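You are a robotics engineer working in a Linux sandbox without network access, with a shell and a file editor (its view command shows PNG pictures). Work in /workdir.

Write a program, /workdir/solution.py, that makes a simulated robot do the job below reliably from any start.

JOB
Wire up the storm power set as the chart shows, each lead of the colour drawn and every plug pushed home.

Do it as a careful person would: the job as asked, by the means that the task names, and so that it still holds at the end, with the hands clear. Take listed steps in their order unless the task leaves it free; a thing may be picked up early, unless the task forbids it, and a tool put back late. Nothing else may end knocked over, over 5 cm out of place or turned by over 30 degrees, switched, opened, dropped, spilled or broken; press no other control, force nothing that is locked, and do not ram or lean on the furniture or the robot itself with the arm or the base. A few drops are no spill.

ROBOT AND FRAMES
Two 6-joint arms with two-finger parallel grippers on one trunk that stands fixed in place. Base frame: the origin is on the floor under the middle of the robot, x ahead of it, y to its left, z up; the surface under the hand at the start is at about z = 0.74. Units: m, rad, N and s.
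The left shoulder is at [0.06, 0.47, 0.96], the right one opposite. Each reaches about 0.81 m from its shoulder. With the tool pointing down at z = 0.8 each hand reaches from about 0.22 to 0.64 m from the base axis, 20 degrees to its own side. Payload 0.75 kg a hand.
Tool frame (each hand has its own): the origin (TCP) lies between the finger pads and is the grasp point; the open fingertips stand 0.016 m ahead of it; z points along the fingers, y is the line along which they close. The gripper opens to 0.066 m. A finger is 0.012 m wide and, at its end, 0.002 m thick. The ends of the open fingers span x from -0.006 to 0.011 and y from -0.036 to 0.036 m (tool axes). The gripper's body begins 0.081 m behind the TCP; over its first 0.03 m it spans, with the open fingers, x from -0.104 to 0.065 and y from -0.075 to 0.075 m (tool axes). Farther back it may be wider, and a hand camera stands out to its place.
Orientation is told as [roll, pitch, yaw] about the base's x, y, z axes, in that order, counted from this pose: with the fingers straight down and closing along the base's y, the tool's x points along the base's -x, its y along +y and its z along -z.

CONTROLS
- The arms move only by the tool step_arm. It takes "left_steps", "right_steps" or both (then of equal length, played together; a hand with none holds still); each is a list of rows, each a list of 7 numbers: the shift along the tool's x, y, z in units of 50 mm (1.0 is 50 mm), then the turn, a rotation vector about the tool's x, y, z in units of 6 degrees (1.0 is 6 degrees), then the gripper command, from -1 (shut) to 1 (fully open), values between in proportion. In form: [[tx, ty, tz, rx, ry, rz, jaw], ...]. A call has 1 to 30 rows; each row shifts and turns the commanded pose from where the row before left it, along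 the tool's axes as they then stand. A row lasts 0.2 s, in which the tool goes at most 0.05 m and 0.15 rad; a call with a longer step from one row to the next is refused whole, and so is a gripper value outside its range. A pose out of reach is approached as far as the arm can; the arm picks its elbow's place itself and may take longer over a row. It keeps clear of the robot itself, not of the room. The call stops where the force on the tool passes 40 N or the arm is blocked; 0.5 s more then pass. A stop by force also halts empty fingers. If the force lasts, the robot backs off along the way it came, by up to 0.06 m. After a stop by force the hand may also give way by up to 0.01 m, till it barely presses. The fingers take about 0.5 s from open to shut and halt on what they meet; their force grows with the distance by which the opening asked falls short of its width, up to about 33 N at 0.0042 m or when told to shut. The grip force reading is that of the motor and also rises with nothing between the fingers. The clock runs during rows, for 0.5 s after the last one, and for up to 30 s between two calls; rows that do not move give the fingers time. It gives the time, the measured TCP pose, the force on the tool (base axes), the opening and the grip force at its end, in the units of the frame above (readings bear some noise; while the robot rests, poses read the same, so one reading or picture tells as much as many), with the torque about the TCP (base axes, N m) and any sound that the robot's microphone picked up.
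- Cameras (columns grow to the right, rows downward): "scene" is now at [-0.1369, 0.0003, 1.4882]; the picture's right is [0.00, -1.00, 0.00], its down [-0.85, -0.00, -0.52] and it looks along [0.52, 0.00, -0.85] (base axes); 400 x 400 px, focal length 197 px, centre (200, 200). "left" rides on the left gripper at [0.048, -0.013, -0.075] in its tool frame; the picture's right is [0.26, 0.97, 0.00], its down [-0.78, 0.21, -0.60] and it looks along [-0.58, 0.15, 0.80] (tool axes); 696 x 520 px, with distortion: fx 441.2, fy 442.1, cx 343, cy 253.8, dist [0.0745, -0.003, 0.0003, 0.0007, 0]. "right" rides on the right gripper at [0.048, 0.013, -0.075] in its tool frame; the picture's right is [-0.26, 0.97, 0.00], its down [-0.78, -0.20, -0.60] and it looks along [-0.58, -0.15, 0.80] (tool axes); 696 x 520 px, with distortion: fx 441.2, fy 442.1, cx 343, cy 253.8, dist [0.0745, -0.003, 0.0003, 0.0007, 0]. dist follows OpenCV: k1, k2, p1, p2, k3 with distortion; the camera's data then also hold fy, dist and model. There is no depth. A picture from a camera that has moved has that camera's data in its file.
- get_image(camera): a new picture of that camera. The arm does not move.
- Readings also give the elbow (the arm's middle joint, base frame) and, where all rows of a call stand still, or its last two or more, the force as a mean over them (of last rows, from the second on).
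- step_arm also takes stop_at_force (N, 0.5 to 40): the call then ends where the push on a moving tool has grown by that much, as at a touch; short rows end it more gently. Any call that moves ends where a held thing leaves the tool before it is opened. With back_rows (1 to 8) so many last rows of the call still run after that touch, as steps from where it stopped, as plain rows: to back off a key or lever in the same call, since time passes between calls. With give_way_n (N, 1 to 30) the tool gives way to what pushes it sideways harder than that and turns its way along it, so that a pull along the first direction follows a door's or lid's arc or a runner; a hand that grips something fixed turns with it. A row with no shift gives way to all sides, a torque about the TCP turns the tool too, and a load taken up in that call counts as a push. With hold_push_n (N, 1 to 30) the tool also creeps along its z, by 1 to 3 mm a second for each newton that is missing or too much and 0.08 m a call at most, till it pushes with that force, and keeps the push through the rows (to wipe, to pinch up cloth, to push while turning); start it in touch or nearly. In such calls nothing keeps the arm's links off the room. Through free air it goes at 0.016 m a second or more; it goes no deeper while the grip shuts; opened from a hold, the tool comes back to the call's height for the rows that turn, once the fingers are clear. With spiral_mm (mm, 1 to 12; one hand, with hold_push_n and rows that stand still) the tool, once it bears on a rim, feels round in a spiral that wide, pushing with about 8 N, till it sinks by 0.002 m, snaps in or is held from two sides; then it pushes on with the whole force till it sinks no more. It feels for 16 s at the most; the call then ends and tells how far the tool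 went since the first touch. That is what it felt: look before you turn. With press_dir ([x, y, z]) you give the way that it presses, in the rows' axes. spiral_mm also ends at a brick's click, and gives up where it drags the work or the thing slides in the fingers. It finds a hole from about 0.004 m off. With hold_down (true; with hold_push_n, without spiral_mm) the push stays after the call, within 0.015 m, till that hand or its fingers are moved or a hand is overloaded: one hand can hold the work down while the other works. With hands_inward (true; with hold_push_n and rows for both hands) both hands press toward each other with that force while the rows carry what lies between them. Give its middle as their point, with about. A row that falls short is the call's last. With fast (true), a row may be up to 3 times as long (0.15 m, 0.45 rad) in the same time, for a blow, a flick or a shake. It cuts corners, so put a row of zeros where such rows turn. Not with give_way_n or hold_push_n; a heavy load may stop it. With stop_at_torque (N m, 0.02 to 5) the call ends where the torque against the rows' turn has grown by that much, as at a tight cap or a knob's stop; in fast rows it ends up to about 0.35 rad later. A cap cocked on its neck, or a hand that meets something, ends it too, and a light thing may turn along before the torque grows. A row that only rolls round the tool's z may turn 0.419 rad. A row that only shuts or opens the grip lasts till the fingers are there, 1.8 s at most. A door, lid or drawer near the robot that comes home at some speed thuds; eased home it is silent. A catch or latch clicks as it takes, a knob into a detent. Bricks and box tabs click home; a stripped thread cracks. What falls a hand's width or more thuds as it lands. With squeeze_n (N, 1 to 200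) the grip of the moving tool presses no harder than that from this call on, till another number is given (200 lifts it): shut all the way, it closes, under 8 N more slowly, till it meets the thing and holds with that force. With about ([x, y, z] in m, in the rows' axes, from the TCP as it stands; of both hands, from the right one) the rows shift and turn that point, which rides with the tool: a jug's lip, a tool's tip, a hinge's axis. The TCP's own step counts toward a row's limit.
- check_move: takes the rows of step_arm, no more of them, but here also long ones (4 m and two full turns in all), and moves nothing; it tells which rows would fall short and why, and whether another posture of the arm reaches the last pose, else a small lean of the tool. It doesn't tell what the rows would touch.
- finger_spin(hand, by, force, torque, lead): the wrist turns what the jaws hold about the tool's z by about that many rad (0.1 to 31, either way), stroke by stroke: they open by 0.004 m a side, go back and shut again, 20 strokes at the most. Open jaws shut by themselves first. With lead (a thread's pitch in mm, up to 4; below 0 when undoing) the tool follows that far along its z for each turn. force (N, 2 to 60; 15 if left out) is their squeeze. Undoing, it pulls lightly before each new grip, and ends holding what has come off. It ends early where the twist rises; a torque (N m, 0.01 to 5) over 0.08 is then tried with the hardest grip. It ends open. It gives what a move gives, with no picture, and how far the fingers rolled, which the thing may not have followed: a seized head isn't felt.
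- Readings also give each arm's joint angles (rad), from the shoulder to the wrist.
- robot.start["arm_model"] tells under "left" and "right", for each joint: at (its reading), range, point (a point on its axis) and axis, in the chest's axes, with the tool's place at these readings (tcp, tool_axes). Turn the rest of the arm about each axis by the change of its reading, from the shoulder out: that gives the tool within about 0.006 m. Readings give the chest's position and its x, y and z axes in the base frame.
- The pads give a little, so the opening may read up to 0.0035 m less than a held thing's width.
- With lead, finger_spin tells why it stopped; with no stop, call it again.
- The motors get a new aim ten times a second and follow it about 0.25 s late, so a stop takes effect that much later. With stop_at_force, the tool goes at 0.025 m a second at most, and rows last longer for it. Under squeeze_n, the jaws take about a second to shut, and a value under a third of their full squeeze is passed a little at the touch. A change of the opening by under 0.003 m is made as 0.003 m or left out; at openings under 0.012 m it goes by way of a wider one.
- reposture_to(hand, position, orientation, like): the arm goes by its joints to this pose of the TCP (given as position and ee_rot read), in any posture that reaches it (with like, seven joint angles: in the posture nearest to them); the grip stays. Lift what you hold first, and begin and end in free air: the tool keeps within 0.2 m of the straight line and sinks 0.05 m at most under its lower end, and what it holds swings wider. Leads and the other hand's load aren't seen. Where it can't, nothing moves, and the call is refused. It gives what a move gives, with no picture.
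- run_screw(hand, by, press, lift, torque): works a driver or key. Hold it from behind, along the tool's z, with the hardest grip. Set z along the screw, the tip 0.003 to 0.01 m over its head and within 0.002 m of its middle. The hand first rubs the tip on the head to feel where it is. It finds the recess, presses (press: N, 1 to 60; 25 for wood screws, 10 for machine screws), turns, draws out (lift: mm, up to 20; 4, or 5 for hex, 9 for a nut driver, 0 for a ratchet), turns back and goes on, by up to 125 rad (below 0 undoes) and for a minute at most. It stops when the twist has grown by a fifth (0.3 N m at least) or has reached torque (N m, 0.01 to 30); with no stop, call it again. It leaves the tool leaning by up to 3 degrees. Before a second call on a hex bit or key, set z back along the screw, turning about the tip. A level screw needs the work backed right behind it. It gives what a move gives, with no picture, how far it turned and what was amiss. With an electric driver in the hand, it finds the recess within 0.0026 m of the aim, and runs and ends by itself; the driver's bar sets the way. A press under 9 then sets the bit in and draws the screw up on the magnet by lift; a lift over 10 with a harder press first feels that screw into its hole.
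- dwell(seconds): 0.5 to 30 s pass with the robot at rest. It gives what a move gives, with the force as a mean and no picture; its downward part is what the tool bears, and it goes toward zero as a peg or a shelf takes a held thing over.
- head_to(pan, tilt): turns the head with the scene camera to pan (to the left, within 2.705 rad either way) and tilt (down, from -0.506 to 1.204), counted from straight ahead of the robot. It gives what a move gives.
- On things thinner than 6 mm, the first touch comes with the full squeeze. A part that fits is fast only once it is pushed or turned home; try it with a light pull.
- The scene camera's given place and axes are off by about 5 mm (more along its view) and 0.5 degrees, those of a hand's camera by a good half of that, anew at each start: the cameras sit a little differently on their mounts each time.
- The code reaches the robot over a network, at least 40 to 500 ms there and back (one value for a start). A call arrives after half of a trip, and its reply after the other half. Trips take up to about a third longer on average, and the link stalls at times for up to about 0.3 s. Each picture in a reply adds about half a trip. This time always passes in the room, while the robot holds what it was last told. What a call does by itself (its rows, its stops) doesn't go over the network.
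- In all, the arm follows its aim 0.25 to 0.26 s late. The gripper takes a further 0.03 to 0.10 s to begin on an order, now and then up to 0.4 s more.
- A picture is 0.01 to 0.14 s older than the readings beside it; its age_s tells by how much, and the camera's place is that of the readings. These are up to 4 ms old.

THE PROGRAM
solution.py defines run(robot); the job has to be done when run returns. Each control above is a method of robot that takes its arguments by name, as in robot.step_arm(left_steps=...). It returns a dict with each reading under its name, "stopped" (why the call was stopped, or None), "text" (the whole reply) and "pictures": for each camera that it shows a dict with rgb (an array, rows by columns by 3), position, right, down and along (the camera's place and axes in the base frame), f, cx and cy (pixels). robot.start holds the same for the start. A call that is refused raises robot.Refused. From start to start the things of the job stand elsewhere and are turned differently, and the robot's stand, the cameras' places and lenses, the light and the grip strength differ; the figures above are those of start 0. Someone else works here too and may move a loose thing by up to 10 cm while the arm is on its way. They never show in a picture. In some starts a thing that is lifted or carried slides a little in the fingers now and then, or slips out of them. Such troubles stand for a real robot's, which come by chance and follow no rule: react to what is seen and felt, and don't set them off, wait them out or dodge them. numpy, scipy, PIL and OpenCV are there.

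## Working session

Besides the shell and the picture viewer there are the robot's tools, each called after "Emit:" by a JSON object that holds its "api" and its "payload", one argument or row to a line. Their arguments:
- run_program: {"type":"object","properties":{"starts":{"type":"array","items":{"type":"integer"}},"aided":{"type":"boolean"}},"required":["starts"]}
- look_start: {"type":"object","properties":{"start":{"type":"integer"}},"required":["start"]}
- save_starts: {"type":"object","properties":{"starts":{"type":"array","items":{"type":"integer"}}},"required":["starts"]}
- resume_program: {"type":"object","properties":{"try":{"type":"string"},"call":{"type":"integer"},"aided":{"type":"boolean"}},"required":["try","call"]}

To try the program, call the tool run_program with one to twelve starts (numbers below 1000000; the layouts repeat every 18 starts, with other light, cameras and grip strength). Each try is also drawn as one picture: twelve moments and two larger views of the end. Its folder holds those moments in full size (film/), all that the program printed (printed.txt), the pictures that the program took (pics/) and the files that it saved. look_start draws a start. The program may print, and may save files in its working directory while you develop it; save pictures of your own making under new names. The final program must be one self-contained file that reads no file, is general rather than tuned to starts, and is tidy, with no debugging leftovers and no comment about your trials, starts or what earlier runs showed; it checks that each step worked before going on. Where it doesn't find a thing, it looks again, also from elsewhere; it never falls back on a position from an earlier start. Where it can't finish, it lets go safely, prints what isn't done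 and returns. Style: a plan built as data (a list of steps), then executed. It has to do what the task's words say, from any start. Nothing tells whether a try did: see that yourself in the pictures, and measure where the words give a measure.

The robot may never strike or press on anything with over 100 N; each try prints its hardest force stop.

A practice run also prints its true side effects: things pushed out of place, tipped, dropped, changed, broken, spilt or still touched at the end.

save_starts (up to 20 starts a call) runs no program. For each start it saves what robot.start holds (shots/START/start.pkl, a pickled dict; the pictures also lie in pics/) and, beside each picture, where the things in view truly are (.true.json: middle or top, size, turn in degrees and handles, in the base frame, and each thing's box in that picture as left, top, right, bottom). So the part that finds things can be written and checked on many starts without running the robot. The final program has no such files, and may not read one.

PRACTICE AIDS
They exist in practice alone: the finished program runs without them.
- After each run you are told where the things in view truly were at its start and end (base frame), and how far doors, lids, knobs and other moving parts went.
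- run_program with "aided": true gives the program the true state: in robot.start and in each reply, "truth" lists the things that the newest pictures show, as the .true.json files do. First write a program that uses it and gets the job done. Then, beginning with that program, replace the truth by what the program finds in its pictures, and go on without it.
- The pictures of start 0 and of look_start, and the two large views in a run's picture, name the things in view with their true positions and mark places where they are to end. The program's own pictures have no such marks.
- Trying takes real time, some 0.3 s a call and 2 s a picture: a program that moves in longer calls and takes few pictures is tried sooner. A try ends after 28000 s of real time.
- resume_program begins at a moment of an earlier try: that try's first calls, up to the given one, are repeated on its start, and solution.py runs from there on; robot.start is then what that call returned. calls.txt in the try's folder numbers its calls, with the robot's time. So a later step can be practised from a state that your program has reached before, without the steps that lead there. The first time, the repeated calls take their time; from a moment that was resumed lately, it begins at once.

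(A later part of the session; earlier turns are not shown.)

```bash
cd /workdir; cat src/head.py src/a_geom.py src/b_set.py src/e_hand.py src/f_cell.py
```

```text
from collections import namedtuple
from contextlib import suppress
from itertools import combinations, permutations, product

import cv2
import numpy as np
from numpy.linalg import norm
from scipy.linalg import block_diag
from scipy.spatial.transform import Rotation
from scipy.special import ndtr

# ---------------------------------------------------------------- rigid poses (4 x 4)

def rot(vector):
    return cv2.Rodrigues(np.asarray(vector, float))[0]


def rotvec(R):
    return Rotation.from_matrix(R).as_rotvec()


def cross(a, b):
    return np.array([a[1] * b[2] - a[2] * b[1], a[2] * b[0] - a[0] * b[2], a[0] * b[1] - a[1] * b[0]])


def pose(p=(0, 0, 0), R=np.eye(3)):
    T = np.eye(4)
    T[:3, :3], T[:3, 3] = R, p
    return T


def nudge(x):
    """Pose from a shift and a rotation vector."""
    return pose(x[:3], rot(x[3:6]))


def turned(roll=0.0, pitch=0.0, yaw=0.0):
    return rot([0, 0, yaw]) @ rot([0, pitch, 0]) @ rot([roll, 0, 0])


def inverse(T):
    return pose(-T[:3, 3] @ T[:3, :3], T[:3, :3].T)


def carry(T, points):
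    return np.asarray(points, float) @ T[:3, :3].T + T[:3, 3]


def shifted(T, by):
    return pose(T[:3, 3] + by, T[:3, :3])


def gap(A, B):
    """Shift and rotation vector, in base axes, that take B to A."""
    return np.r_[A[:3, 3] - B[:3, 3], rotvec(A[:3, :3] @ B[:3, :3].T)]


def blend(A, B, part):
    d = gap(B, A) * part
    return pose(A[:3, 3] + d[:3], rot(d[3:]) @ A[:3, :3])


def squared_up(M):
    u, _, vt = np.linalg.svd(M)
    return u @ vt


def wrap(angle):
    return (angle + np.pi) % (2 * np.pi) - np.pi


def heading(T):
    return np.arctan2(T[1, 0], T[0, 0])


DOWN = np.diag([-1.0, 1.0, -1.0])


def tool_pose(p, tilt=0.0, yaw=0.0, roll=0.0):
    """Fingers down, their tips swung by tilt toward yaw, the hand leaning sideways by roll."""
    return pose(p, turned(roll, 0, yaw) @ rot([0, -tilt, 0]) @ DOWN)


# ---------------------------------------------------------------- kinematics

JOINTS = [0, 1, 3, 4, 5, 6]


class Chain:
    """One arm's joints: waist, shoulder, elbow and a wrist whose three axes meet."""

    def __init__(self, start, hand):
        model = start["arm_model"][hand]
        chest = pose(start["chest position"], squared_up(np.array(start["chest axes"]).T))
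        self.zero = np.array(model["at"], float)[JOINTS]
        self.limits = np.array(model["range"], float)[JOINTS]
        self.points = carry(chest, model["point"])[JOINTS]
        axes = np.array(model["axis"], float)[JOINTS] @ chest[:3, :3].T
        self.axes = axes / np.linalg.norm(axes, axis=1, keepdims=True)
        self.tool = chest @ pose(model["tcp"], squared_up(np.array(model["tool_axes"]).T))
        self.wrist = carry(inverse(self.tool), self.points[4])

    def forward(self, q, jacobian=False):
        R, t, points, axes = np.eye(3), np.zeros(3), [], []
        for point, axis, angle in zip(self.points, self.axes, q - self.zero):
            points.append(R @ point + t)
            axes.append(R @ axis)
            R = R @ rot(axis * angle)
            t = points[-1] - R @ point
        T = pose(t, R) @ self.tool
        if not jacobian:
            return T
        return T, np.vstack([cross(np.transpose(axes), (T[:3, 3] - points).T), np.transpose(axes)])

    def refine(self, T, q, rounds=4, damping=1e-7):
        """Joint angles near q that give the pose T."""
        weight = np.array([1, 1, 1, 0.2, 0.2, 0.2])
        for _ in range(rounds):
            now, J = self.forward(q, True)
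            J = J * weight[:, None]
            q = q + np.linalg.solve(J.T @ J + damping * np.eye(6), J.T @ (gap(T, now) * weight))
        return q

    def solve(self, T):
        """Joint angles for T with the elbow up and the wrist bent down; None out of reach."""
        def angle(axis, a, b):
            return np.arctan2(axis @ cross(a, b), a @ b - (a @ axis) * (b @ axis))

        a, (_, shoulder, elbow, _, wrist, _) = self.axes, self.points
        upper, fore, goal = elbow - shoulder, wrist - elbow, carry(T, self.wrist) - shoulder
        cosine = (goal @ goal - upper @ upper - fore @ fore) / (2 * norm(upper) * norm(fore))
        if abs(cosine) > 0.995:
            return None
        d = np.zeros(6)
        d[0] = angle(a[0], wrist - shoulder, goal)
        d[2] = np.arccos(cosine) - angle(a[2], upper, fore)
        d[1] = angle(a[1], upper + rot(a[2] * d[2]) @ fore, rot(-a[0] * d[0]) @ goal)
        rest = (rot(a[0] * d[0]) @ rot(a[1] * d[1]) @ rot(a[2] * d[2])).T @ T[:3, :3] @ self.tool[:3, :3].T
        last = rest @ a[5]
        d[3] = angle(a[3], a[5], last)
        d[4] = angle(a[4], a[5], rot(-a[3] * d[3]) @ last)
        d[5] = angle(a[5], a[4], (rot(a[3] * d[3]) @ rot(a[4] * d[4])).T @ rest @ a[4])
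        return wrap(self.zero + d)

    def margin(self, q):
        return min(np.min(q - self.limits[:, 0]), np.min(self.limits[:, 1] - q))


# ---------------------------------------------------------------- the power set

# Row axes: origin amid the controller's sockets, x into the devices, y to the left, z up.
Socket = namedtuple("Socket", "device y colour kind")
SOCKETS = {
    "solar +": Socket("solar", 0.405, "red", "banana"),
    "solar -": Socket("solar", 0.365, "black", "banana"),
    "lamp": Socket("lamp", 0.215, "white", "barrel"),
    "SUN+": Socket("controller", 0.10, "red", "banana"),
    "SUN-": Socket("controller", 0.06, "black", "banana"),
    "LAMP": Socket("controller", 0.02, "white", "usb"),
    "FAN": Socket("controller", -0.02, "green", "barrel"),
    "BAT+": Socket("controller", -0.06, "red", "banana"),
    "BAT-": Socket("controller", -0.10, "black", "banana"),
    "fan": Socket("fan", -0.215, "green", "barrel"),
    "battery +": Socket("battery", -0.365, "red", "banana"),
    "battery -": Socket("battery", -0.405, "black", "banana"),
}
# Of two leads of one colour, one belongs to the left side (1) and one to the right (-1).
Lead = namedtuple("Lead", "colour ends side")
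LEADS = [Lead("red", ("SUN+", "solar +"), 1), Lead("black", ("SUN-", "solar -"), 1),
         Lead("white", ("LAMP", "lamp"), 0), Lead("green", ("FAN", "fan"), 0),
         Lead("red", ("BAT+", "battery +"), -1), Lead("black", ("BAT-", "battery -"), -1)]
LEAD_OF = {name: lead for lead in LEADS for name in lead.ends}
LEAD_SPAN = 0.38
SOCKET_HEIGHT = 0.04
TABLE_Z = 0.74
TABLE_SPAN = (-0.33, 0.06), (-0.62, 0.62)
PAINT = {"red": (200, 40, 35), "black": (35, 35, 35), "white": (215, 215, 210), "green": (55, 150, 65),
         "solar": (160, 162, 158), "lamp": (195, 150, 20), "controller": (40, 65, 115),
         "fan": (205, 200, 195), "battery": (45, 45, 48), "hole": (15, 15, 15)}

# Plug axes: origin amid the body's front face, x along the pin, z up.
Kind = namedtuple("Kind", "half_width pin_length pin_half_width pin_half_height")
KINDS = {"banana": Kind(0.0065, 0.016, 0.002, 0.002), "barrel": Kind(0.0065, 0.010, 0.00275, 0.00275),
         "usb": Kind(0.008, 0.009, 0.006, 0.00225)}
BODY_LENGTH, HALF_HEIGHT = 0.028, 0.0065
BODY_MIDDLE = np.array([-BODY_LENGTH / 2, 0, 0])

# One finger (tool axes, y counted from its pad).
FINGER = np.array([[-0.007, 0, 0.017], [0.007, 0, 0.017], [-0.007, 0.003, 0.017], [0.007, 0.003, 0.017],
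                   [-0.022, 0.005, -0.06], [0.027, 0.005, -0.06], [-0.022, 0.03, -0.06], [0.027, 0.03, -0.06]])

# Boxes round the devices: x from, to, y from, to, top (row axes).
DEVICES = np.array([
    [0, 0.045, 0.333, 0.437, 0.034], [0.085, 0.25, 0.28, 0.49, 0.19],
    [0, 0.07, 0.173, 0.257, 0.033], [0.002, 0.07, 0.195, 0.235, 0.13], [0.012, 0.06, 0.181, 0.249, 0.13],
    [0, 0.06, -0.124, 0.124, 0.039], [0.1, 0.35, -0.35, 0.35, 0.36],
    [0, 0.07, -0.257, -0.173, 0.033], [0.016, 0.06, -0.277, -0.153, 0.145], [0.016, 0.06, -0.26, -0.17, 0.17],
    [-0.001, 0.065, -0.462, -0.309, 0.064]])

# Boxes round the gripper's rail, wrist, cameras and camera arm: from, to along the tool's x, y, z.
HAND_BOXES = [
    [-0.03, 0.03, -0.075, 0.075, -0.105, -0.078], [-0.035, 0.035, -0.035, 0.035, -0.23, -0.105],
    [0.03, 0.065, -0.03, 0.03, -0.1, -0.072], [-0.104, -0.06, -0.025, 0.025, -0.14, -0.099],
    [-0.115, -0.104, -0.025, 0.025, -0.143, -0.12], [-0.06, -0.035, -0.025, 0.025, -0.135, -0.105]]


# ---------------------------------------------------------------- moving an arm

class Trouble(Exception):
    """A step didn't work as meant."""


class Stuck(Trouble):
    """A plug can't be taken where it lies."""


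class Hand:
    """One arm, moved along paths of joint angles. Sag and friction leave each joint short of its
    aim by an amount that depends on the way it last went; that is added in advance."""

    FULL, LIGHT, TIGHT = 0.066, 0.009, 0.005
    STIFFNESS = np.array([170, 300, 400, 82, 200, 13])
    SAG = 1e-3 * np.array([0, -22.7, -6.8, -0.8, 0, 1])
    FRICTION = 1e-3 * np.array([2.4, 18.3, 7.5, 1.5, 3.5, 2.5])

    def __init__(self, robot, name):
        self.robot, self.name, self.side = robot, name, 1 if name == "left" else -1
        self.chain = Chain(robot.start, name)
        self.way, self.bias = np.ones(6), np.zeros(6)
        self.opening, self.adrift, self.snapped, self.pops = self.FULL, True, False, 0
        self.grasp = self.held = None
        self.grips = 0
        self.take(robot.start)
        self.aim = self.q.copy()

    def take(self, reply):
        self.reply = reply
        read = pose(reply[self.name + "_position"], turned(*reply[self.name + "_ee_rot"]) @ DOWN)
        self.q = self.chain.refine(read, np.array(reply[self.name + "_joint angles"])[JOINTS], 1, 1e-3)
        self.width = reply[self.name + "_grip_width"]
        heard = str(reply.get("heard"))
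        if "snap" in heard or "pop" in heard:
            self.snapped = heard.rfind("snap") > heard.rfind("pop")
        self.pops += heard.count("pop")
        if reply.get("heard") and heard != "snap": say("HEARD", heard)  #D
        self.force = np.array(reply.get(self.name + "_mean force", reply[self.name + "_contact_force"]))

    def anchor(self, q):
        """Go to q by an absolute command, so that the aim is known exactly again."""
        T = self.chain.forward(q)
        angles = Rotation.from_matrix(T[:3, :3] @ DOWN).as_euler("xyz")
        try:
            self.take(self.robot.reposture_to(hand=self.name, position=T[:3, 3].tolist(),
                                              orientation=angles.tolist(), like=np.insert(q, 2, 0).tolist()))
        except self.robot.Refused:
            return
        self.adrift = bool(self.reply["stopped"]) or np.abs(self.q - q).max() > 0.1
        self.aim, self.bias = self.q.copy() if self.adrift else q.copy(), np.zeros(6)

    def play(self, aims, pace=1.0, rest=1, **options):
        """Send the aims as rows, then rest for some rows. Raises Trouble where the arm is stopped."""
        rows, now, jaw = [], self.chain.forward(self.aim), 2 * self.opening / self.FULL - 1
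        for aim in aims:
            arc = [self.chain.forward(q) for q in np.linspace(self.aim, aim, 5)]
            span = 4 * np.max([[norm(d[:3]) / 0.044, norm(d[3:]) / 0.13] for d in map(gap, arc[1:], arc)])
            count = int(max(span, np.abs(aim - self.aim).max() / 0.14) / pace) + 1
            for q in np.linspace(self.aim, aim, count + 1)[1:]:
                then = self.chain.forward(q)
                step, now = inverse(now) @ then, then
                rows.append([*(step[:3, 3] / 0.05).tolist(), *np.degrees(rotvec(step[:3, :3]) / 6).tolist(), jaw])
            self.aim = np.array(aim)
        rows += [[0, 0, 0, 0, 0, 0, jaw]] * rest
        for first in range(0, len(rows), 30):
            try:
                self.take(self.robot.step_arm(**{self.name + "_steps": rows[first:first + 30]}, **options))
            except self.robot.Refused as refusal:
                self.reply = dict(self.reply, stopped=str(refusal))
            short = any("out of reach" in key for key in self.reply)
            if self.reply["stopped"] or short:
                self.aim, self.adrift = self.aim_for(self.q, 0), True
                raise Trouble(f"the {self.name} arm stopped: {self.reply['stopped'] or 'out of reach'}")

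    def aim_for(self, q, way):
        """The aim that leaves the joints at q when they come from that way. The shoulder's load grows with the reach."""
        load = np.ones(6)
        load[1] = norm((self.chain.forward(q)[:3, 3] - self.chain.points[1])[:2]) / 0.45
        return q + self.bias + load * (self.SAG + way * self.FRICTION)

    def follow(self, path, pace=1.0, learn=0.5):
        """Move through the joint angles of the path, and learn that share of the miss at its end."""
        aims, before = [], self.q
        for before, q in zip([self.q] + path, path):
            way = np.where(abs(q - before) > 0.0008, np.sign(q - before), self.way)
            if np.any(way != self.way):
                aims.append(self.aim_for(before, way))
            self.way = way
            aims.append(self.aim_for(q, way))
        self.play(aims, pace)
        note("follow", hand=self.name, path=path, q=self.q, aim=self.aim, before=before, way=self.way, bias=self.bias.copy(), learn=learn)  #D
        driven = ((self.q - before) * self.way > 0.001) | (abs(path[-1] - before) > 0.003)
        self.bias += learn * np.where(driven, path[-1] - self.q, 0).clip(-0.02, 0.02)

    def press(self, q, force, lever):
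        """Aim past q by what makes the soft joints exert the force at that lever from the TCP."""
        torques = self.chain.forward(q, True)[1].T @ np.r_[force, cross(lever, force)]
        self.play([self.aim_for(q, self.way) + torques / self.STIFFNESS], pace=0.2, rest=2)

    def ease(self, q):
        """Aim so that the arm, standing near q, neither pushes nor pulls."""
        self.play([self.aim_for(q, 0)], pace=0.3)

    def grip(self, opening, **options):
        self.opening = min(opening, self.FULL)
        self.grips += 1
        self.play([], rest=3, **options)

    def holds_plug(self):
        return self.opening <= self.LIGHT and self.width > 0.0102


# ---------------------------------------------------------------- the work place

def skin(box):
    """Points over the surface of a box."""
    spans = [np.linspace(a, b, int((b - a) / 0.014) + 2) for a, b in np.reshape(box, (3, 2))]
    points = grid(*spans).reshape(-1, 3)
    return points[np.any((points == box[0::2]) | (points == box[1::2]), axis=1)]


HAND_SKIN = np.vstack([skin(np.array(box)) for box in HAND_BOXES])
FINGER_SKIN = np.linspace(FINGER[:4], FINGER[4:] * [1.25, 1, 1], 7).reshape(-1, 3)
PLUG_SKIN = skin(np.array([-0.038, 0.016, -0.007, 0.007, -0.007, 0.007]))


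def plug_box(name):
    """Box round the plug in a socket, as in DEVICES."""
    return [-0.04, 0, SOCKETS[name].y - 0.008, SOCKETS[name].y + 0.008, HALF_HEIGHT]


def fingers(points, width):
    return [(points + [0, width / 2, 0]) * [1, side, 1] for side in (-1, 1)]


class Cell:
    """The two arms before the row of devices: looking, keeping clear and getting about."""

    def __init__(self, robot):
        self.robot = robot
        self.hands = {name: Hand(robot, name) for name in ("left", "right")}
        self.cal, self.greys, self.plugged = None, {}, set()

    def tool(self, hand):
        return self.cal.tool(hand.name, hand.q)

    def in_row(self, point):
        return carry(inverse(self.cal.row()), point)

    def joints(self, hand, T):
        """Joint readings for the tool pose T, if it lies well within the arm's range and off the robot's stand."""
        q = self.cal.joints(hand.name, T)
        if q is None or hand.chain.margin(q) < 0.08 or q[4] < 0.12 or not 0.3 < q[2] < 2.5:
            return None
        read = hand.chain.forward(q)
        height = read[2, 3] - TABLE_Z
        stand = 0.244 + 0.081 * read[0, 2] + 0.017 * abs(read[0, 1]) - 0.14 * height - max(height - 0.08, 0)
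        return q if read[0, 3] > stand else None

    def clearance(self, T, width, but=None, held=None):
        """Least distance of the gripper from the devices and the plugs in them (but for one), and of
        its body from the table. The fingers and a held plug, whose place is better known, are allowed more."""
        boxes = np.vstack([DEVICES] + [plug_box(name) for name in self.plugged - {but}])
        load = [] if held is None else [carry(held.T, PLUG_SKIN)]
        points = carry(inverse(self.cal.row()) @ T, np.vstack([HAND_SKIN] + fingers(FINGER_SKIN, width) + load))
        x, y, z = points.T[:, :, None]
        out = [np.maximum(boxes[:, 0] - x, x - boxes[:, 1]), np.maximum(boxes[:, 2] - y, y - boxes[:, 3]), z - boxes[:, 4]]
        apart = (norm(np.maximum(out, 0), axis=0) + np.minimum(np.max(out, 0), 0)).min(1)
        body = len(HAND_SKIN)
        return min(apart[:body].min(), apart[body:].min() + 0.005, z[:body].min() + SOCKET_HEIGHT)

    def line(self, hand, goal, q=None):
        """Joint path along which the tool goes straight to the goal."""
        q = hand.q if q is None else q
        start, path = self.cal.tool(hand.name, q), []
        way = gap(goal, start)
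        for part in np.linspace(0, 1, int(max(norm(way[:3]) / 0.025, norm(way[3:]) / 0.1)) + 2)[1:]:
            q = self.joints(hand, blend(start, goal, part))
            path += [] if q is None else [q]
        if q is None:
            raise Trouble(f"out of the {hand.name} arm's reach")
        return path

    def travel(self, hand, goal):
        """Take the tool to a pose in free air, by a way that keeps clear of the devices and over the leads."""
        end = self.joints(hand, goal)
        if end is None:
            raise Trouble(f"out of the {hand.name} arm's reach")
        start, width = self.tool(hand), max(hand.width, hand.opening)
        room = min(0.032, *(self.clearance(T, width, held=hand.held) for T in (start, goal))) - 0.002
        floor = min(start[2, 3], goal[2, 3], self.cal.table() + 0.09) - 0.006
        back, best = -self.cal.row()[:3, 0], None
        for away, up in ((0, 0), (0.03, 0.02), (0.06, 0.03), (0, 0.07), (0.1, 0.05), (0.06, 0.12), (0.14, 0.12)):
            for ends in ([start], [goal], [start, goal]) if up else ([],):
                stops = [self.joints(hand, shifted(T, away * back + [0, 0, up])) for T in ends]
                path = [q for q in stops if q is not None] + [end]
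                poses = [self.cal.tool(hand.name, q) for a, b in zip([hand.q] + path, path)
                         for q in np.linspace(a, b, int(np.abs(b - a).max() / 0.12) + 4)]
                spare = min(min(self.clearance(T, width, held=hand.held) - room, T[2, 3] - floor) for T in poses)
                if spare >= 0:
                    return hand.follow(path)
                if best is None or spare > best[0]:
                    best = spare, path
        if best[0] + max(room, 0.004) < 0:
            raise Trouble(f"no clear way for the {hand.name} arm")
        hand.follow(best[1])

    @staticmethod
    def rest_pose(hand):
        return tool_pose([0.27, 0.53 * hand.side, 0.99], yaw=0.2 * hand.side)

    def park(self, hand):
        if norm(self.tool(hand)[:3, 3] - self.rest_pose(hand)[:3, 3]) > 0.04:
            self.travel(hand, self.rest_pose(hand))
        if hand.adrift:
            hand.anchor(hand.chain.solve(self.rest_pose(hand)))

    def shift(self, hand, goal, learn=0.5, pace=0.6):
        """Take the tool straight to a pose nearby, gently."""
        hand.follow(self.line(hand, goal), pace, learn)

    def use(self, name):
        """The named hand, with the other one out of its way."""
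        self.park(self.hands["right" if name == "left" else "left"])
        return self.hands[name]

    def look(self, hand):
        """A picture from the hand's camera, placed by the calibration, with the fingers masked."""
        view = View(self.robot.get_image(camera=hand.name)["pictures"][hand.name])
        view.hand, view.q, view.width = hand.name, hand.q, hand.width
        view.mount = inverse(hand.chain.forward(hand.q)) @ view.read
        self.place(view)
        for finger in fingers(FINGER, hand.width):
            view.hide(carry(view.tool, finger), 3)
        self.mark_table(view)
        note("look", view=view, x=self.cal.x.copy(), row=self.cal.first_row)  #D
        return view

    def place(self, view):
        view.tool = self.cal.tool(view.hand, view.q)
        view.T = self.cal.camera(view.hand, view.q, view.mount)

    def table_grid(self, centre=None, reach=0.0, step=0.001):
        """Places before the devices at a lying plug's height: all of them, or those round a centre."""
        (x0, x1), (y0, y1) = TABLE_SPAN
        if centre is not None:
            x, y, _ = self.in_row(centre)
            x0, x1, y0, y1 = x - reach, x + reach, y - reach, y + reach
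        places = grid(np.arange(x0, x1, step), np.arange(y0, y1, step), [HALF_HEIGHT - SOCKET_HEIGHT])
        return carry(self.cal.row(), places[:, :, 0])

    def mark_table(self, view):
        """Note which pixels the devices leave free, and the table's colour among them."""
        view.table = np.ones_like(view.free)
        for x0, x1, y0, y1, top in DEVICES:
            corners = grid([x0, x1], [y0, y1], [-SOCKET_HEIGHT, top]).reshape(-1, 3)
            view.table *= 1 - view.hull(carry(self.cal.row(), corners))
        for name in self.plugged:
            view.table *= 1 - view.hull(carry(self.cal.socket(name), PLUG_SKIN))
        pixels = view.project(self.table_grid(step=0.004)[25:-15])
        values = sample(view.rgb, pixels)[sample(view.free * view.table, pixels) > 0.99]
        if len(values) > 200:
            self.greys[view.hand] = np.percentile(values, 55, axis=0).clip(20).astype(np.float32)
        view.grey = self.greys.get(view.hand, np.full(3, 140, np.float32))

    def sight_sockets(self, view, names, reach, depths=(0,)):
        """Measure those of the named sockets that the view shows, and calibrate on them. They are
        sought within reach of their expected places, and so much farther along the line of sight."""
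        found = {}
        for name in names:
            guess = self.cal.socket(name)
            ray = guess[:3, 3] - view.T[:3, 3]
            if norm(ray) > 0.36 or not view.sees(carry(guess, grid([0], [-reach, 0, reach], [0]))).any():
                continue
            spots = [spot_socket(view, SOCKETS[name], shifted(guess, depth * ray / norm(ray)), reach) for depth in depths]
            guess, score = max(spots, key=lambda spot: spot[1])
            if score > 0.7 and view.sees(carry(guess, grid([0], [-0.01, 0.01], [-0.01, 0.01]))).all():
                fit = fit_socket(view, SOCKETS[name], guess, [0.02] * 3 + [0.1] * 2)
                if fit and fit[2] > 0.9:
                    found[name] = fit[:2]
        if found:
            self.cal.add(view, found)
            self.place(view)
        note("sockets", found=found, x=self.cal.x.copy())  #D
        return found

    def facing(self, hand, point, distance, dip, yaw=0.0, roll=0.0):
        """Tool pose from which the camera sees the point between the fingers, looking down by dip."""
        ray = np.array([-0.64, 0, 0.77])
        R = tool_pose([0, 0, 0], np.pi / 2 - dip - np.arcsin(0.64), yaw + heading(self.cal.row()), roll)[:3, :3]
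        return pose(point - R @ (distance * ray + [0.048, 0, -0.075]), R)

    def find_devices(self):
        """Park both arms and find the row in the scene picture."""
        for hand in self.hands.values():
            if self.cal is not None:
                self.park(hand)
            rest = hand.chain.solve(self.rest_pose(hand))
            hand.anchor(rest)
            if hand.adrift:
                hand.follow([rest])
        for pan, tilt in ((0, 0.95), (0, 0.75), (0.3, 0.9), (-0.3, 0.9)):
            self.robot.head_to(pan=pan, tilt=tilt)
            row = find_row(View(self.robot.get_image(camera="scene")["pictures"]["scene"]))
            if row is not None:
                self.cal = Calibration({name: hand.chain for name, hand in self.hands.items()}, row)
                return
        raise Trouble("the charge controller is not in sight")

    def viewpoint(self, hand, y, distance, dip, yaw=0.0, roll=0.0, room=0.025):
        """A reachable pose like the one wished for, to look at the place y on the socket line."""
        point = carry(self.cal.row(), [0, y, 0])
        ahead = point - hand.chain.points[1]
        wish, easy = np.array([distance, dip, yaw, roll]), [distance + 0.04, 0.5, np.arctan2(ahead[1], ahead[0]), 0]
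        for part in (0, 0.35, 0.7, 1):
            goal = self.facing(hand, point, *(wish + part * (easy - wish)))
            if self.joints(hand, goal) is not None and self.clearance(goal, hand.FULL) > room:
                return goal
        return None

    def calibrate(self, name):
        """Look at the sockets from several sides, beginning with those that have no twin."""
        hand, known = self.use(name), False
        for y, distance, dip, yaw, roll in ((0.02, 0.26, 0.6, -0.3, 0), (0.215, 0.22, 0.55, 0.3, 0),
                                            (0.385, 0.19, 0.7, 0, 0.25), (0.06, 0.2, 0.65, -0.8, 0),
                                            (0.02, 0.19, 0.5, -0.1, -0.3)):
            side = hand.side
            goal = self.viewpoint(hand, y * side, distance, dip, yaw * side, roll * side, 0.025 if known else 0.06)
            if goal is not None:
                self.travel(hand, goal)
                view = self.look(hand)
                known = known or bool(self.sight_sockets(view, ["lamp", "LAMP", "FAN", "fan"], 0.06, np.arange(-3, 4) * 0.02))
                if known:
                    self.sight_sockets(view, SOCKETS, 0.025)
        if not known:
            raise Trouble(f"the {name} camera doesn't find the sockets")
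```

```bash
cd /workdir; cat src/g_grasp.py src/i_insert.py src/j_review.py src/z_plan.py
```

```text
# ---------------------------------------------------------------- choosing a grasp

# The hand's tilt toward the pin, its lean sideways and its turn from the pin's heading.
Grasp = namedtuple("Grasp", "hand tilt lean turn")
TILTS = (0.35, 0.43, 0.27, 0.5, 0.2, 0.57, 0.12, 0.64)
HOVER = pose([0, 0, -0.08])
RELAY_COST = {"banana": 2.0, "barrel": 2.0, "usb": 3.0}


def grip_pose(tilt, lean=0.0, turn=0.0, width=2 * HALF_HEIGHT):
    """Pose of the tool in the axes of a lying plug, with the fingertips just over the table."""
    T = tool_pose(BODY_MIDDLE - [0.001, 0, 0], tilt, turn, lean)
    tips = grid([-0.006, 0.006], [-width / 2, width / 2], [0.016]).reshape(-1, 3) @ T[:3, :3].T
    return T @ pose([0, 0, (HALF_HEIGHT - 0.0005 + tips[:, 2].min()) / -T[2, 2]])


def opening_for(kind):
    return 2 * KINDS[kind].half_width + 0.016


def has_width(kind, width):
    """Whether the fingers' opening is that of a grip on the sides of this kind of plug."""
    return -0.0027 < width - 2 * KINDS[kind].half_width < -0.0001


def cheapest(*options):
    return min(options, key=lambda option: option[0])


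class Planner(Cell):
    """Which hand is to hold a plug in which way. Options are rated by a cost; inf if impossible."""

    def strain(self, hand, poses, width, but=None):
        """Cost of the tool's poses near the limits of the arm and near the devices."""
        cost = 0.0
        for T in poses:
            q = self.joints(hand, T)
            if q is None:
                return np.inf
            cost = max(cost, 2 * max(0.6 - q[2], 0) + 3 * max(0.3 - q[4], 0))
        room = min(self.clearance(T, width, but) for T in poses)
        return cost + 100 * max(0.009 - room, 0) if room > 0.003 else np.inf

    def grasp_cost(self, grasp, T, kind):
        tool = lying_flat(T) @ grip_pose(*grasp[1:])
        askew = 2 * abs(grasp.lean) + 4 * grasp.lean ** 2 + 2.5 * abs(np.sin(grasp.turn))
        return askew + self.strain(grasp.hand, [tool, tool @ HOVER], opening_for(kind))

    def roll_cost(self, hand, held, name, roll):
        """Cost of plugging in a plug, held so in the tool's axes, with that roll about its pin."""
        poses = [self.cal.socket(name) @ pose(place, turned(roll)) @ inverse(held)
                 for place in ([0, 0, 0], [-0.055, 0, 0], [-0.065, 0, 0.04])]
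        return self.strain(hand, poses, 2 * KINDS[SOCKETS[name].kind].half_width + 0.008, name)

    def best_roll(self, hand, held, name):
        """Cost and roll with which such a plug best goes in."""
        best = np.inf, 0.0
        for roll in (0,) if SOCKETS[name].kind == "usb" else (0, 0.15, -0.15, 0.3, -0.3, 0.45, -0.45, 0.6, -0.6):
            if 1.5 * abs(roll) < best[0]:
                best = cheapest(best, (1.5 * abs(roll) + self.roll_cost(hand, held, name, roll), roll))
        return best

    def holds(self, name):
        """The hands and tilts with which the socket can be served, with their costs."""
        options = [(2 * abs(tilt - TILTS[0]) + self.best_roll(hand, inverse(grip_pose(tilt)), name)[0], hand, tilt)
                   for hand in self.hands.values() for tilt in TILTS]
        return sorted((option for option in options if option[0] < np.inf), key=lambda option: option[0])

    def best_lean(self, hand, tilt, turn, T, kind, limit=np.inf):
        """Cost and grasp, with the lean and the slight turn that suit a plug lying at T best."""
        best = limit, None
        for skew in (0, 0.3, -0.3):
            for lean in (0, 0.1, -0.1, 0.2, -0.2, 0.3, -0.3, 0.45, -0.45):
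                if 2 * abs(lean) + 4 * lean ** 2 + 2.5 * abs(np.sin(skew)) < best[0]:
                    grasp = Grasp(hand, tilt, lean, turn + skew)
                    best = cheapest(best, (self.grasp_cost(grasp, T, kind), grasp))
        return best if best[1] else (np.inf, None)

    def direct_grasp(self, T, kind, holds, limit=np.inf):
        """Cost and grasp for a plug lying at T that serves to plug it in."""
        best = np.inf, None
        for cost, hand, tilt in holds:
            more, grasp = self.best_lean(hand, tilt, 0.0, T, kind, min(best[0], limit) - cost)
            best = cheapest(best, (cost + more, grasp))
        return best

    def best_place(self, grasp, kind, places, limit=np.inf, leans=(0, 0.2, -0.2)):
        """Cost, pose and grasp for laying a plug, held by the grasp, at one of the rated places."""
        best = limit, None, None
        for cost, T in places:
            for lean in leans:
                if cost + 2 * abs(lean) + 4 * lean ** 2 < best[0]:
                    held = Grasp(grasp.hand, grasp.tilt, lean, np.pi * round(grasp.turn / np.pi))
                    best = cheapest(best, (cost + self.grasp_cost(held, T, kind), T, held))
        return best if best[2] else (np.inf, None, None)

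    def relay_grasp(self, T, kind, places):
        """Cost and grasp for a plug lying at T that serves to lay it down at one of the places."""
        best = np.inf, None
        for turn in (0, np.pi):
            for tilt in (0.2, 0.0, 0.4, -0.2, 0.6):
                for hand in self.hands.values():
                    cost, grasp = self.best_lean(hand, tilt, turn, T, kind, best[0])
                    if grasp:
                        cost += 0.3 * abs(tilt - 0.2) + 0.1 * turn
                        best = cheapest(best, (cost + self.best_place(grasp, kind, places, best[0] - cost)[0], grasp))
        return best


# ---------------------------------------------------------------- plugging in

HELD = [0.003, 0.003, 0.003, 0.02, 0.08, 0.02]

# The tip's way to the hole: depth, share of the miss that is learnt, whether to look; then the aims of the tries.
APPROACH = [(-0.042, 0.8, False), (-0.029, 0.6, True), (-0.017, 0.5, True), (-0.01, 0.4, False), (-0.004, 0.4, False)]
ASIDES = 0.001 * np.array([(0, 0.5), (0, 1.7), (0, -0.7), (-1.3, 0.5), (1.3, 0.5), (0, 0.5)])

# The pushes that take a plug home: force, and how far the hand bears to the left and upward meanwhile.
PUSHES = [(10, 0, 0), (15, 0, 0), (19, 0, 0), (23, 0, 0), (26, 0, 0), (29, 0, 0), (26, 0, -0.0015),
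          (26, 0, 0.0015), (26, 0.002, 0), (26, -0.002, 0), (32, 0, 0)]

# How a plug was brought to its socket: the grasp, the plug in the tool's axes, its roll and the socket as then seen.
Seat = namedtuple("Seat", "grasp held roll socket")


def tip_of(plug):
    return carry(plug.T, [KINDS[plug.kind].pin_length, 0, 0])


def fit_near(view, plug, starts):
    """The best fit of a held plug from several starting shifts; none is good whose top isn't bare."""
    steps, windows = (any_steps, (2, 1.5, 1, 0.7, 0.4)) if plug.colour == "white" else (colour_steps, (3, 2, 1.2, 0.7, 0.4))
    fits = [fit_plug(view, plug._replace(T=plug.T @ nudge(start)), HELD, windows, steps) for start in starts]
    fits = [fit._replace(score=fit.score * np.interp(bare_share(view, fit), (0, 0.8, 0.95), (0, 0.7, 1))) for fit in fits]
    return max(fits, key=lambda fit: fit.score)


class Wirer(Fetcher):
    """Puts held plugs into their sockets."""

    def __init__(self, robot):
        super().__init__(robot)
        self.seats, self.lead, self.wary = {}, None, True

    def see_held(self, hand):
        """Measure how the plug sits in the fingers; it must not have slid far, nor have a lead caught on it.
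        Gives the picture, with the plug and fingers masked."""
        view = self.look(hand)
        view.free[:] = 1
        guess = hand.held._replace(T=view.tool @ hand.held.T)
        fit = fit_near(view, guess, grid([-0.002, 0.002], [0], [-0.002, 0, 0.002], [0], [0], [0]).reshape(-1, 6))
        if fit.score < 0.65:
            starts = grid([-0.007, 0, 0.007], [0], [-0.004, 0, 0.004], [0], [-0.2, 0, 0.2], [0]).reshape(-1, 6)
            fit = max(fit, fit_near(view, guess, starts), key=lambda fit: fit.score)
        d = inverse(guess.T) @ fit.T  #D
        say("  held %.2f" % fit.score, (carry(d, [KINDS[fit.kind].pin_length, 0, 0]) - [KINDS[fit.kind].pin_length, 0, 0]) * 1e3, np.degrees(rotvec(d[:3, :3])), "w %.1f" % (hand.width * 1e3))  #D
        note("held", held=tuple(fit._replace(T=inverse(view.tool) @ fit.T)), guess=tuple(hand.held))  #D
        if fit.score < 0.58 and self.wary:
            raise Trouble(f"the {fit.colour} plug doesn't sit well in the fingers")
        if fit.score > 0.45:
            fit = fit._replace(T=inverse(view.tool) @ fit.T)
            along = fit.T[:3, 0] * [1, 0, 1] / norm(fit.T[[0, 2], 0])
            across = np.array([0, np.sign(fit.T[1, 1]), 0])
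            R = np.column_stack([along, across, cross(along, across)])
            hand.held = fit._replace(T=pose(tip_of(fit) - KINDS[fit.kind].pin_length * along, R))
        for finger in fingers(FINGER, hand.width):
            view.hide(carry(view.tool, finger + [0, hand.held.T[1, 3], 0]), 3)
        for part in PARTS[hand.held[:2]]:
            view.hide(carry(view.tool @ hand.held.T, part), 4)
        return view

    def see_socket(self, view, name, guess):
        """The socket's pose, with its place as this picture shows it, where it does."""
        for y, z in ((0, 0), (0, -3), (0, 3), (3, 0), (-3, 0), (0, -6), (0, 6)):
            fit = fit_socket(view, SOCKETS[name], guess @ pose([0, 0.001 * y, 0.001 * z]), [0.003] * 3 + [0.01] * 2)
            if fit: say("  socket %.2f" % fit[2], gap(fit[0], guess)[:3] * 1e3, np.sqrt(np.diag(fit[1])[:3]) * 1e3)  #D
            if fit and fit[2] > (0.9 if y or z else 0.8) and norm(gap(fit[0], guess)[:3]) < 0.009:
                return pose(fit[0][:3, 3], guess[:3, :3])
        return guess

    def tool_at(self, hand, socket, depth):
        """Tool pose at which the held plug's tip is that deep in the socket."""
        return socket @ pose([depth - KINDS[hand.held.kind].pin_length, 0, 0]) @ inverse(hand.held.T)

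    def tip_in(self, hand, socket):
        return carry(inverse(socket) @ self.tool(hand), tip_of(hand.held))

    def line_up(self, hand, name, roll, aside, stages):
        """Bring the tip before the hole in ever shorter steps that all go forward, since such steps
        stop most exactly. Gives the socket's pose, set aside by that much and rolled as the plug is."""
        socket, offset = self.cal.socket(name), pose([0, *aside], turned(roll))
        for depth, learn, look in stages:
            self.shift(hand, self.tool_at(hand, socket @ offset, depth), learn)
            self.check_grip(hand)
            if norm(self.tip_in(hand, socket @ offset)[1:]) > (0.016 if learn > 0.5 else 0.009):
                say("  at", depth * 1e3, self.tip_in(hand, socket) * 1e3, hand.force)  #D
                raise Trouble(f"the {hand.held.colour} plug is held back on its way to {name}")
            if look:
                socket = self.see_socket(self.see_held(hand), name, socket)
            say("  at", depth * 1e3, self.tip_in(hand, socket) * 1e3, hand.force)  #D
        if self.clearance(self.tool_at(hand, socket @ offset, KINDS[hand.held.kind].pin_length), hand.width, name) < 0.002:
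            raise Trouble(f"the {hand.held.colour} plug has shifted too far in the fingers")
        note("lined", name=name, socket=socket, held=tuple(hand.held), roll=roll, aside=aside, tip=self.tip_in(hand, socket))  #D
        return socket @ offset

    def push(self, hand, socket, depth, force):
        """Aim the tip at that depth and push along the hole with that force besides. Gives the depth reached."""
        q = self.cal.joints(hand.name, self.tool_at(hand, socket, depth))
        hand.press(q, force * socket[:3, 0], self.tool(hand)[:3, :3] @ tip_of(hand.held))
        say("  push", force, self.tip_in(hand, socket) * 1e3, np.degrees(rotvec((inverse(socket) @ self.tool(hand) @ hand.held.T)[:3, :3])), hand.force, hand.snapped)  #D
        note("push", depth=depth, force=force, tip=self.tip_in(hand, socket), f=hand.force)  #D
        return self.tip_in(hand, socket)[0]

    def feel_in(self, hand, socket):
        """Ease the tip into the hole as far as the catch, so lightly that a miss doesn't turn the plug in the fingers."""
        catch, depth, force = min(KINDS[hand.held.kind].pin_length - 0.0055, 0.008), self.tip_in(hand, socket)[0], 2
        while depth < catch and force < np.interp(depth, (0.001, 0.003), (9, 18)):
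            last, depth = depth, self.push(hand, socket, max(depth + (0.0015 if depth < 0.003 else 0.004), 0), force)
            force += 3 * (depth < last + 0.001)
        return depth >= catch

    def push_home(self, hand, socket):
        """Push the plug along the hole as it lies in it, ever harder, until it snaps in or the fingers slide on it."""
        length, tip = KINDS[hand.held.kind].pin_length, self.tip_in(hand, socket)
        socket, depth = socket @ pose(tip * [0, 0.7, 0.7]), max(tip[0], length - 0.005)
        with suppress(Trouble):
            for force, *aside in PUSHES:
                if not hand.snapped and depth < length + 0.006:
                    depth = self.push(hand, socket @ pose([0, *aside]), depth + 0.001, force)
        if not hand.snapped: self.look(hand); note("pushed", socket=socket, held=tuple(hand.held), snapped=hand.snapped)  #D

    def pull_back(self, hand, socket):
        """Draw the held plug out of the socket; the pop that this may give means no harm."""
        pops = hand.pops
        for _ in range(2):
            if self.tip_in(hand, socket)[0] > -0.015:
                self.shift(hand, self.tool_at(hand, socket, -0.028), 0)
        hand.pops = pops

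    def leave(self, hand, name, socket):
        """Take the push off a plug that is home, and let go of it."""
        self.plugged.add(name)
        home = self.tool_at(hand, socket, KINDS[hand.held.kind].pin_length)
        hand.grasp = hand.held = None
        hand.ease(self.cal.joints(hand.name, home))
        self.let_go(hand)
        say("  in", name)  #D

    def insert(self, hand, name, roll, stages=APPROACH):
        """Plug in the plug that is held before the socket; on a miss aim a little aside. If it jams twice, give up this grasp."""
        jams = 0
        for aside in ASIDES:
            socket, hand.snapped, stages = self.line_up(hand, name, roll, aside, stages), False, APPROACH[2:]
            self.seats[name] = Seat(hand.grasp, hand.held, roll, socket)
            say("  enter", self.tip_in(hand, socket) * 1e3, aside)  #D
            if self.feel_in(hand, socket):
                self.push_home(hand, socket)
                jams += 1
            if hand.snapped:
                return self.leave(hand, name, socket)
            say("  MISSED", name)  #D
            self.pull_back(hand, socket)
            if jams == 2:
                break
        raise Trouble(f"the plug doesn't go into {name}")

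    def plug_in(self, lead, plug, name):
        """Put the plug into its socket, if need be by way of a better place on the table. It comes down
        well before the socket, clear of the leads beside that."""
        for relays in range(4):
            say("=====", name)  #D
            grasp, plug, name, view = self.close_in(lead, plug, name, felt=relays > 0)
            hand = grasp.hand
            self.pick(grasp, plug, view)
            name = self.socket_for(lead, hand.held.kind, name)
            on_side = hand.held.kind != SOCKETS[name].kind
            if hand.grasp.turn == 0 and grasp.tilt > 0.1 and not on_side:
                self.see_held(hand)
                cost, roll = self.best_roll(hand, hand.held.T, name)
                say("  for", name, "cost %.2f roll %.2f" % (cost, roll))  #D
                if cost < 2.5:
                    before = self.tool_at(hand, self.cal.socket(name) @ pose(R=turned(roll)), -0.055)
                    self.travel(hand, shifted(before, [0, 0, 0.04]))
                    return self.insert(hand, name, roll)
            plug = self.lay_down(hand, lead, name)
        raise Trouble(f"no grasp of the {lead.colour} plug serves for {name}")

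    def set_aside(self, hand):
        """Lay a plug that is still in the hand on the table, backing away from the sockets first."""
        if hand.held is not None:
            self.last_seen[self.lead] = carry(self.tool(hand), middle(hand.held))
            if hand.holds_plug():
                depth = self.in_row(carry(self.tool(hand), tip_of(hand.held)))[0]
                if depth > -0.03:
                    self.shift(hand, shifted(self.tool(hand), -(depth + 0.04) * self.cal.row()[:3, 0]), 0)
                self.lay_down(hand, self.lead)

    def recover(self):
        """After a mishap: get both hands empty and into free air."""
        for hand in self.hands.values():
            for _ in range(2):
                with suppress(Trouble):
                    self.set_aside(hand)
            with suppress(Trouble):
                if hand.opening <= hand.LIGHT or self.tool(hand)[2, 3] < self.cal.table() + 0.07:
                    self.let_go(hand)
            with suppress(Trouble):
                if hand.adrift:
                    self.park(hand)


# ---------------------------------------------------------------- checking the work

# What a look at a socket shows: how far its plug stands out, and how much that speaks against its being home.
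Finding = namedtuple("Finding", "out doubt")
PATIENCE = 4000
SEATED = [0.003, 0.0015, 0.0004, 0.3, 0.02, 0.08]


class Checker(Wirer):
    """Makes sure that the plugs are still home, since handling one lead may pull at another."""

    def __init__(self, robot):
        super().__init__(robot)
        self.grips_at_review, self.pressed = 0, set()

    def examine(self, view, name):
        """The finding for a socket in the picture; None if it is empty."""
        socket, guess, free = SOCKETS[name], self.cal.socket(name), view.free
        if spot_socket(view, socket, guess, 0.005)[1] > 0.89:
            return None
        for part in PARTS[socket.colour, socket.kind][:2]:
            view.hide(carry(guess, part), 6)
        rings = fit_socket(view, socket, guess, [0.001, 0.003, 0.003, 0.01, 0.01])
        home = pose(rings[0][:3, 3], guess[:3, :3]) if rings and rings[2] > 0.75 else guess
        view.free = free
        view.hide(carry(home, ring(0, 0.0125)), 1)
        starts = grid([0, -0.005, -0.01], [0], [0], [0], [0], [0, 0.2, -0.2]).reshape(-1, 6)
        fit = max((fit_plug(view, Plug(socket.colour, socket.kind, home @ nudge(start), 0), SEATED, (2, 1.5, 1, 0.7))
                   for start in starts), key=lambda fit: fit.score)
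        view.free, off = free, inverse(home) @ fit.T
        say("  examine", name, "%.2f x %.1f yaw %.0f" % (fit.score, off[0, 3] * 1e3, np.degrees(heading(off))))  #D
        if fit.score < 0.35:
            return Finding(0.0, 1.5)
        return Finding(max(-off[0, 3] - 0.001, 0), max(-off[0, 3] / 0.003, abs(heading(off)) / 0.18))

    def inspect(self):
        """Findings for all sockets that a plug has been brought to."""
        findings = dict.fromkeys(self.seats, Finding(0.0, 1.0))
        for y in (-0.385, -0.215, -0.06, 0.06, 0.215, 0.385):
            hand = self.hands["left" if y > 0 else "right"]
            names, goal = [name for name in self.seats if abs(SOCKETS[name].y - y) < 0.05], self.viewpoint(hand, y, 0.19, 0.9)
            if names and goal is not None:
                self.use(hand.name).opening = hand.FULL
                self.travel(hand, goal)
                view = self.look(hand)
                note("inspect")  #D
                findings.update({name: self.examine(view, name) for name in names})
        return findings

    def press_again(self, name, out, amiss):
        """Grip the plug in the socket as it was held, and push it. If it looks amiss and yet doesn't
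        snap, plug it in anew. Gives whether it snapped at the push."""
        grasp, held, roll, socket = self.seats[name]
        hand, goal = self.use(grasp.hand.name), socket @ pose([-out, 0, 0]) @ inverse(held.T)
        say("===== again", name, out, amiss)  #D
        self.lead, hand.opening = LEAD_OF[name], opening_for(held.kind)
        self.travel(hand, goal @ HOVER)
        self.lower(hand, goal)
        hand.grip(hand.LIGHT, squeeze_n=10)
        hand.grip(hand.TIGHT, squeeze_n=200)
        say("width %.1f" % (hand.width * 1e3))  #D
        self.plugged.discard(name)
        hand.grasp, hand.held, hand.snapped = grasp, held, False
        self.check_grip(hand)
        self.push_home(hand, socket)
        snapped = hand.snapped
        if snapped or not amiss:
            self.leave(hand, name, socket)
        else:
            self.pull_back(hand, socket)
            self.insert(hand, name, roll, APPROACH[1:])
        self.pressed.add(name)
        return snapped

    def review(self):
        """If anything was handled since the last review, look at all the sockets. Plugs that look amiss
        are pressed again; so are the others, until each pop that was heard is accounted for."""
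        hands = self.hands.values()
        if self.grips_at_review == sum(hand.grips for hand in hands):
            return
        findings = self.inspect()
        self.grips_at_review, pops = sum(hand.grips for hand in hands), sum(hand.pops for hand in hands)
        for hand in hands:
            hand.pops = 0
        for name in [name for name, finding in findings.items() if finding is None]:
            say("  EMPTY", name)  #D
            pops -= name in self.plugged
            self.plugged.discard(name)
            self.last_seen[LEAD_OF[name]] = self.seats.pop(name).socket[:3, 3]
        for name in sorted(self.seats, key=lambda name: -findings[name].doubt):
            amiss = name not in self.plugged or findings[name].doubt > 1 and name not in self.pressed
            if amiss or pops > 0:
                try:
                    pops -= self.press_again(name, findings[name].out, amiss)
                except Trouble:
                    say("TROUBLE", __import__("sys").exc_info()[1])  #D
                    self.recover()

    def connect(self, lead):
        """Plug in the open ends of the lead, trying anew after each mishap. A pop calls for a review at once."""
        mishaps = 0
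        while self.open_ends(lead):
            if max(hand.reply["clock"] for hand in self.hands.values()) > PATIENCE:
                raise Trouble("this is taking too long")
            self.lead, self.wary = lead, mishaps % 4 < 3
            try:
                self.plug_in(lead, *self.choose(lead))
            except Trouble as trouble:
                say("TROUBLE", trouble)  #D
                self.failures.append(self.at_work)
                mishaps += 1
                if mishaps == 8:
                    raise
                self.recover()
                if isinstance(trouble, Stuck):
                    with suppress(Trouble):
                        self.tug(lead, self.at_work)
                    self.recover()
            if any(hand.pops for hand in self.hands.values()):
                self.review()

    def stand_clear(self):
        self.recover()
        for hand in self.hands.values():
            hand.opening = hand.FULL
            self.park(hand)


# ---------------------------------------------------------------- the plan

SETTING_UP = [("find_devices",), ("calibrate", "left"), ("survey", "left"), ("calibrate", "right"), ("survey", "right")]
ROUNDS = 5


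def wiring(leads):
    """Later rounds only have work to do where the review finds a socket empty or a lead was left undone."""
    return ([("connect", lead) for lead in leads] + [("review",)]) * ROUNDS + [("stand_clear",)]


def attempt(worker, action, *arguments):
    """Carry out one step; if it fails, get the hands free. Gives whether it worked."""
    say("#####", action, arguments, max(h.reply["clock"] for h in worker.hands.values()))  #D
    try:
        getattr(worker, action)(*arguments)
        return True
    except Exception as trouble:
        say("FAILED", trouble if isinstance(trouble, Trouble) else __import__("traceback").format_exc())  #D
        print(f"Step {action} failed: {trouble}")
        with suppress(Exception):
            worker.recover()
        return False


def run(robot):
    robot = Tap(robot)  #D
    worker = Checker(robot)
    if any(all(attempt(worker, *step) for step in SETTING_UP) for _ in range(2)):
        for step in wiring(worker.lead_order()):
            attempt(worker, *step)
    missing = [name for name in SOCKETS if name not in worker.plugged]
    print(f"Not done: no plug is home in {', '.join(missing)}." if missing else "All twelve plugs are home.")
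    say("END", missing, max(h.reply["clock"] for h in worker.hands.values()))  #D
```

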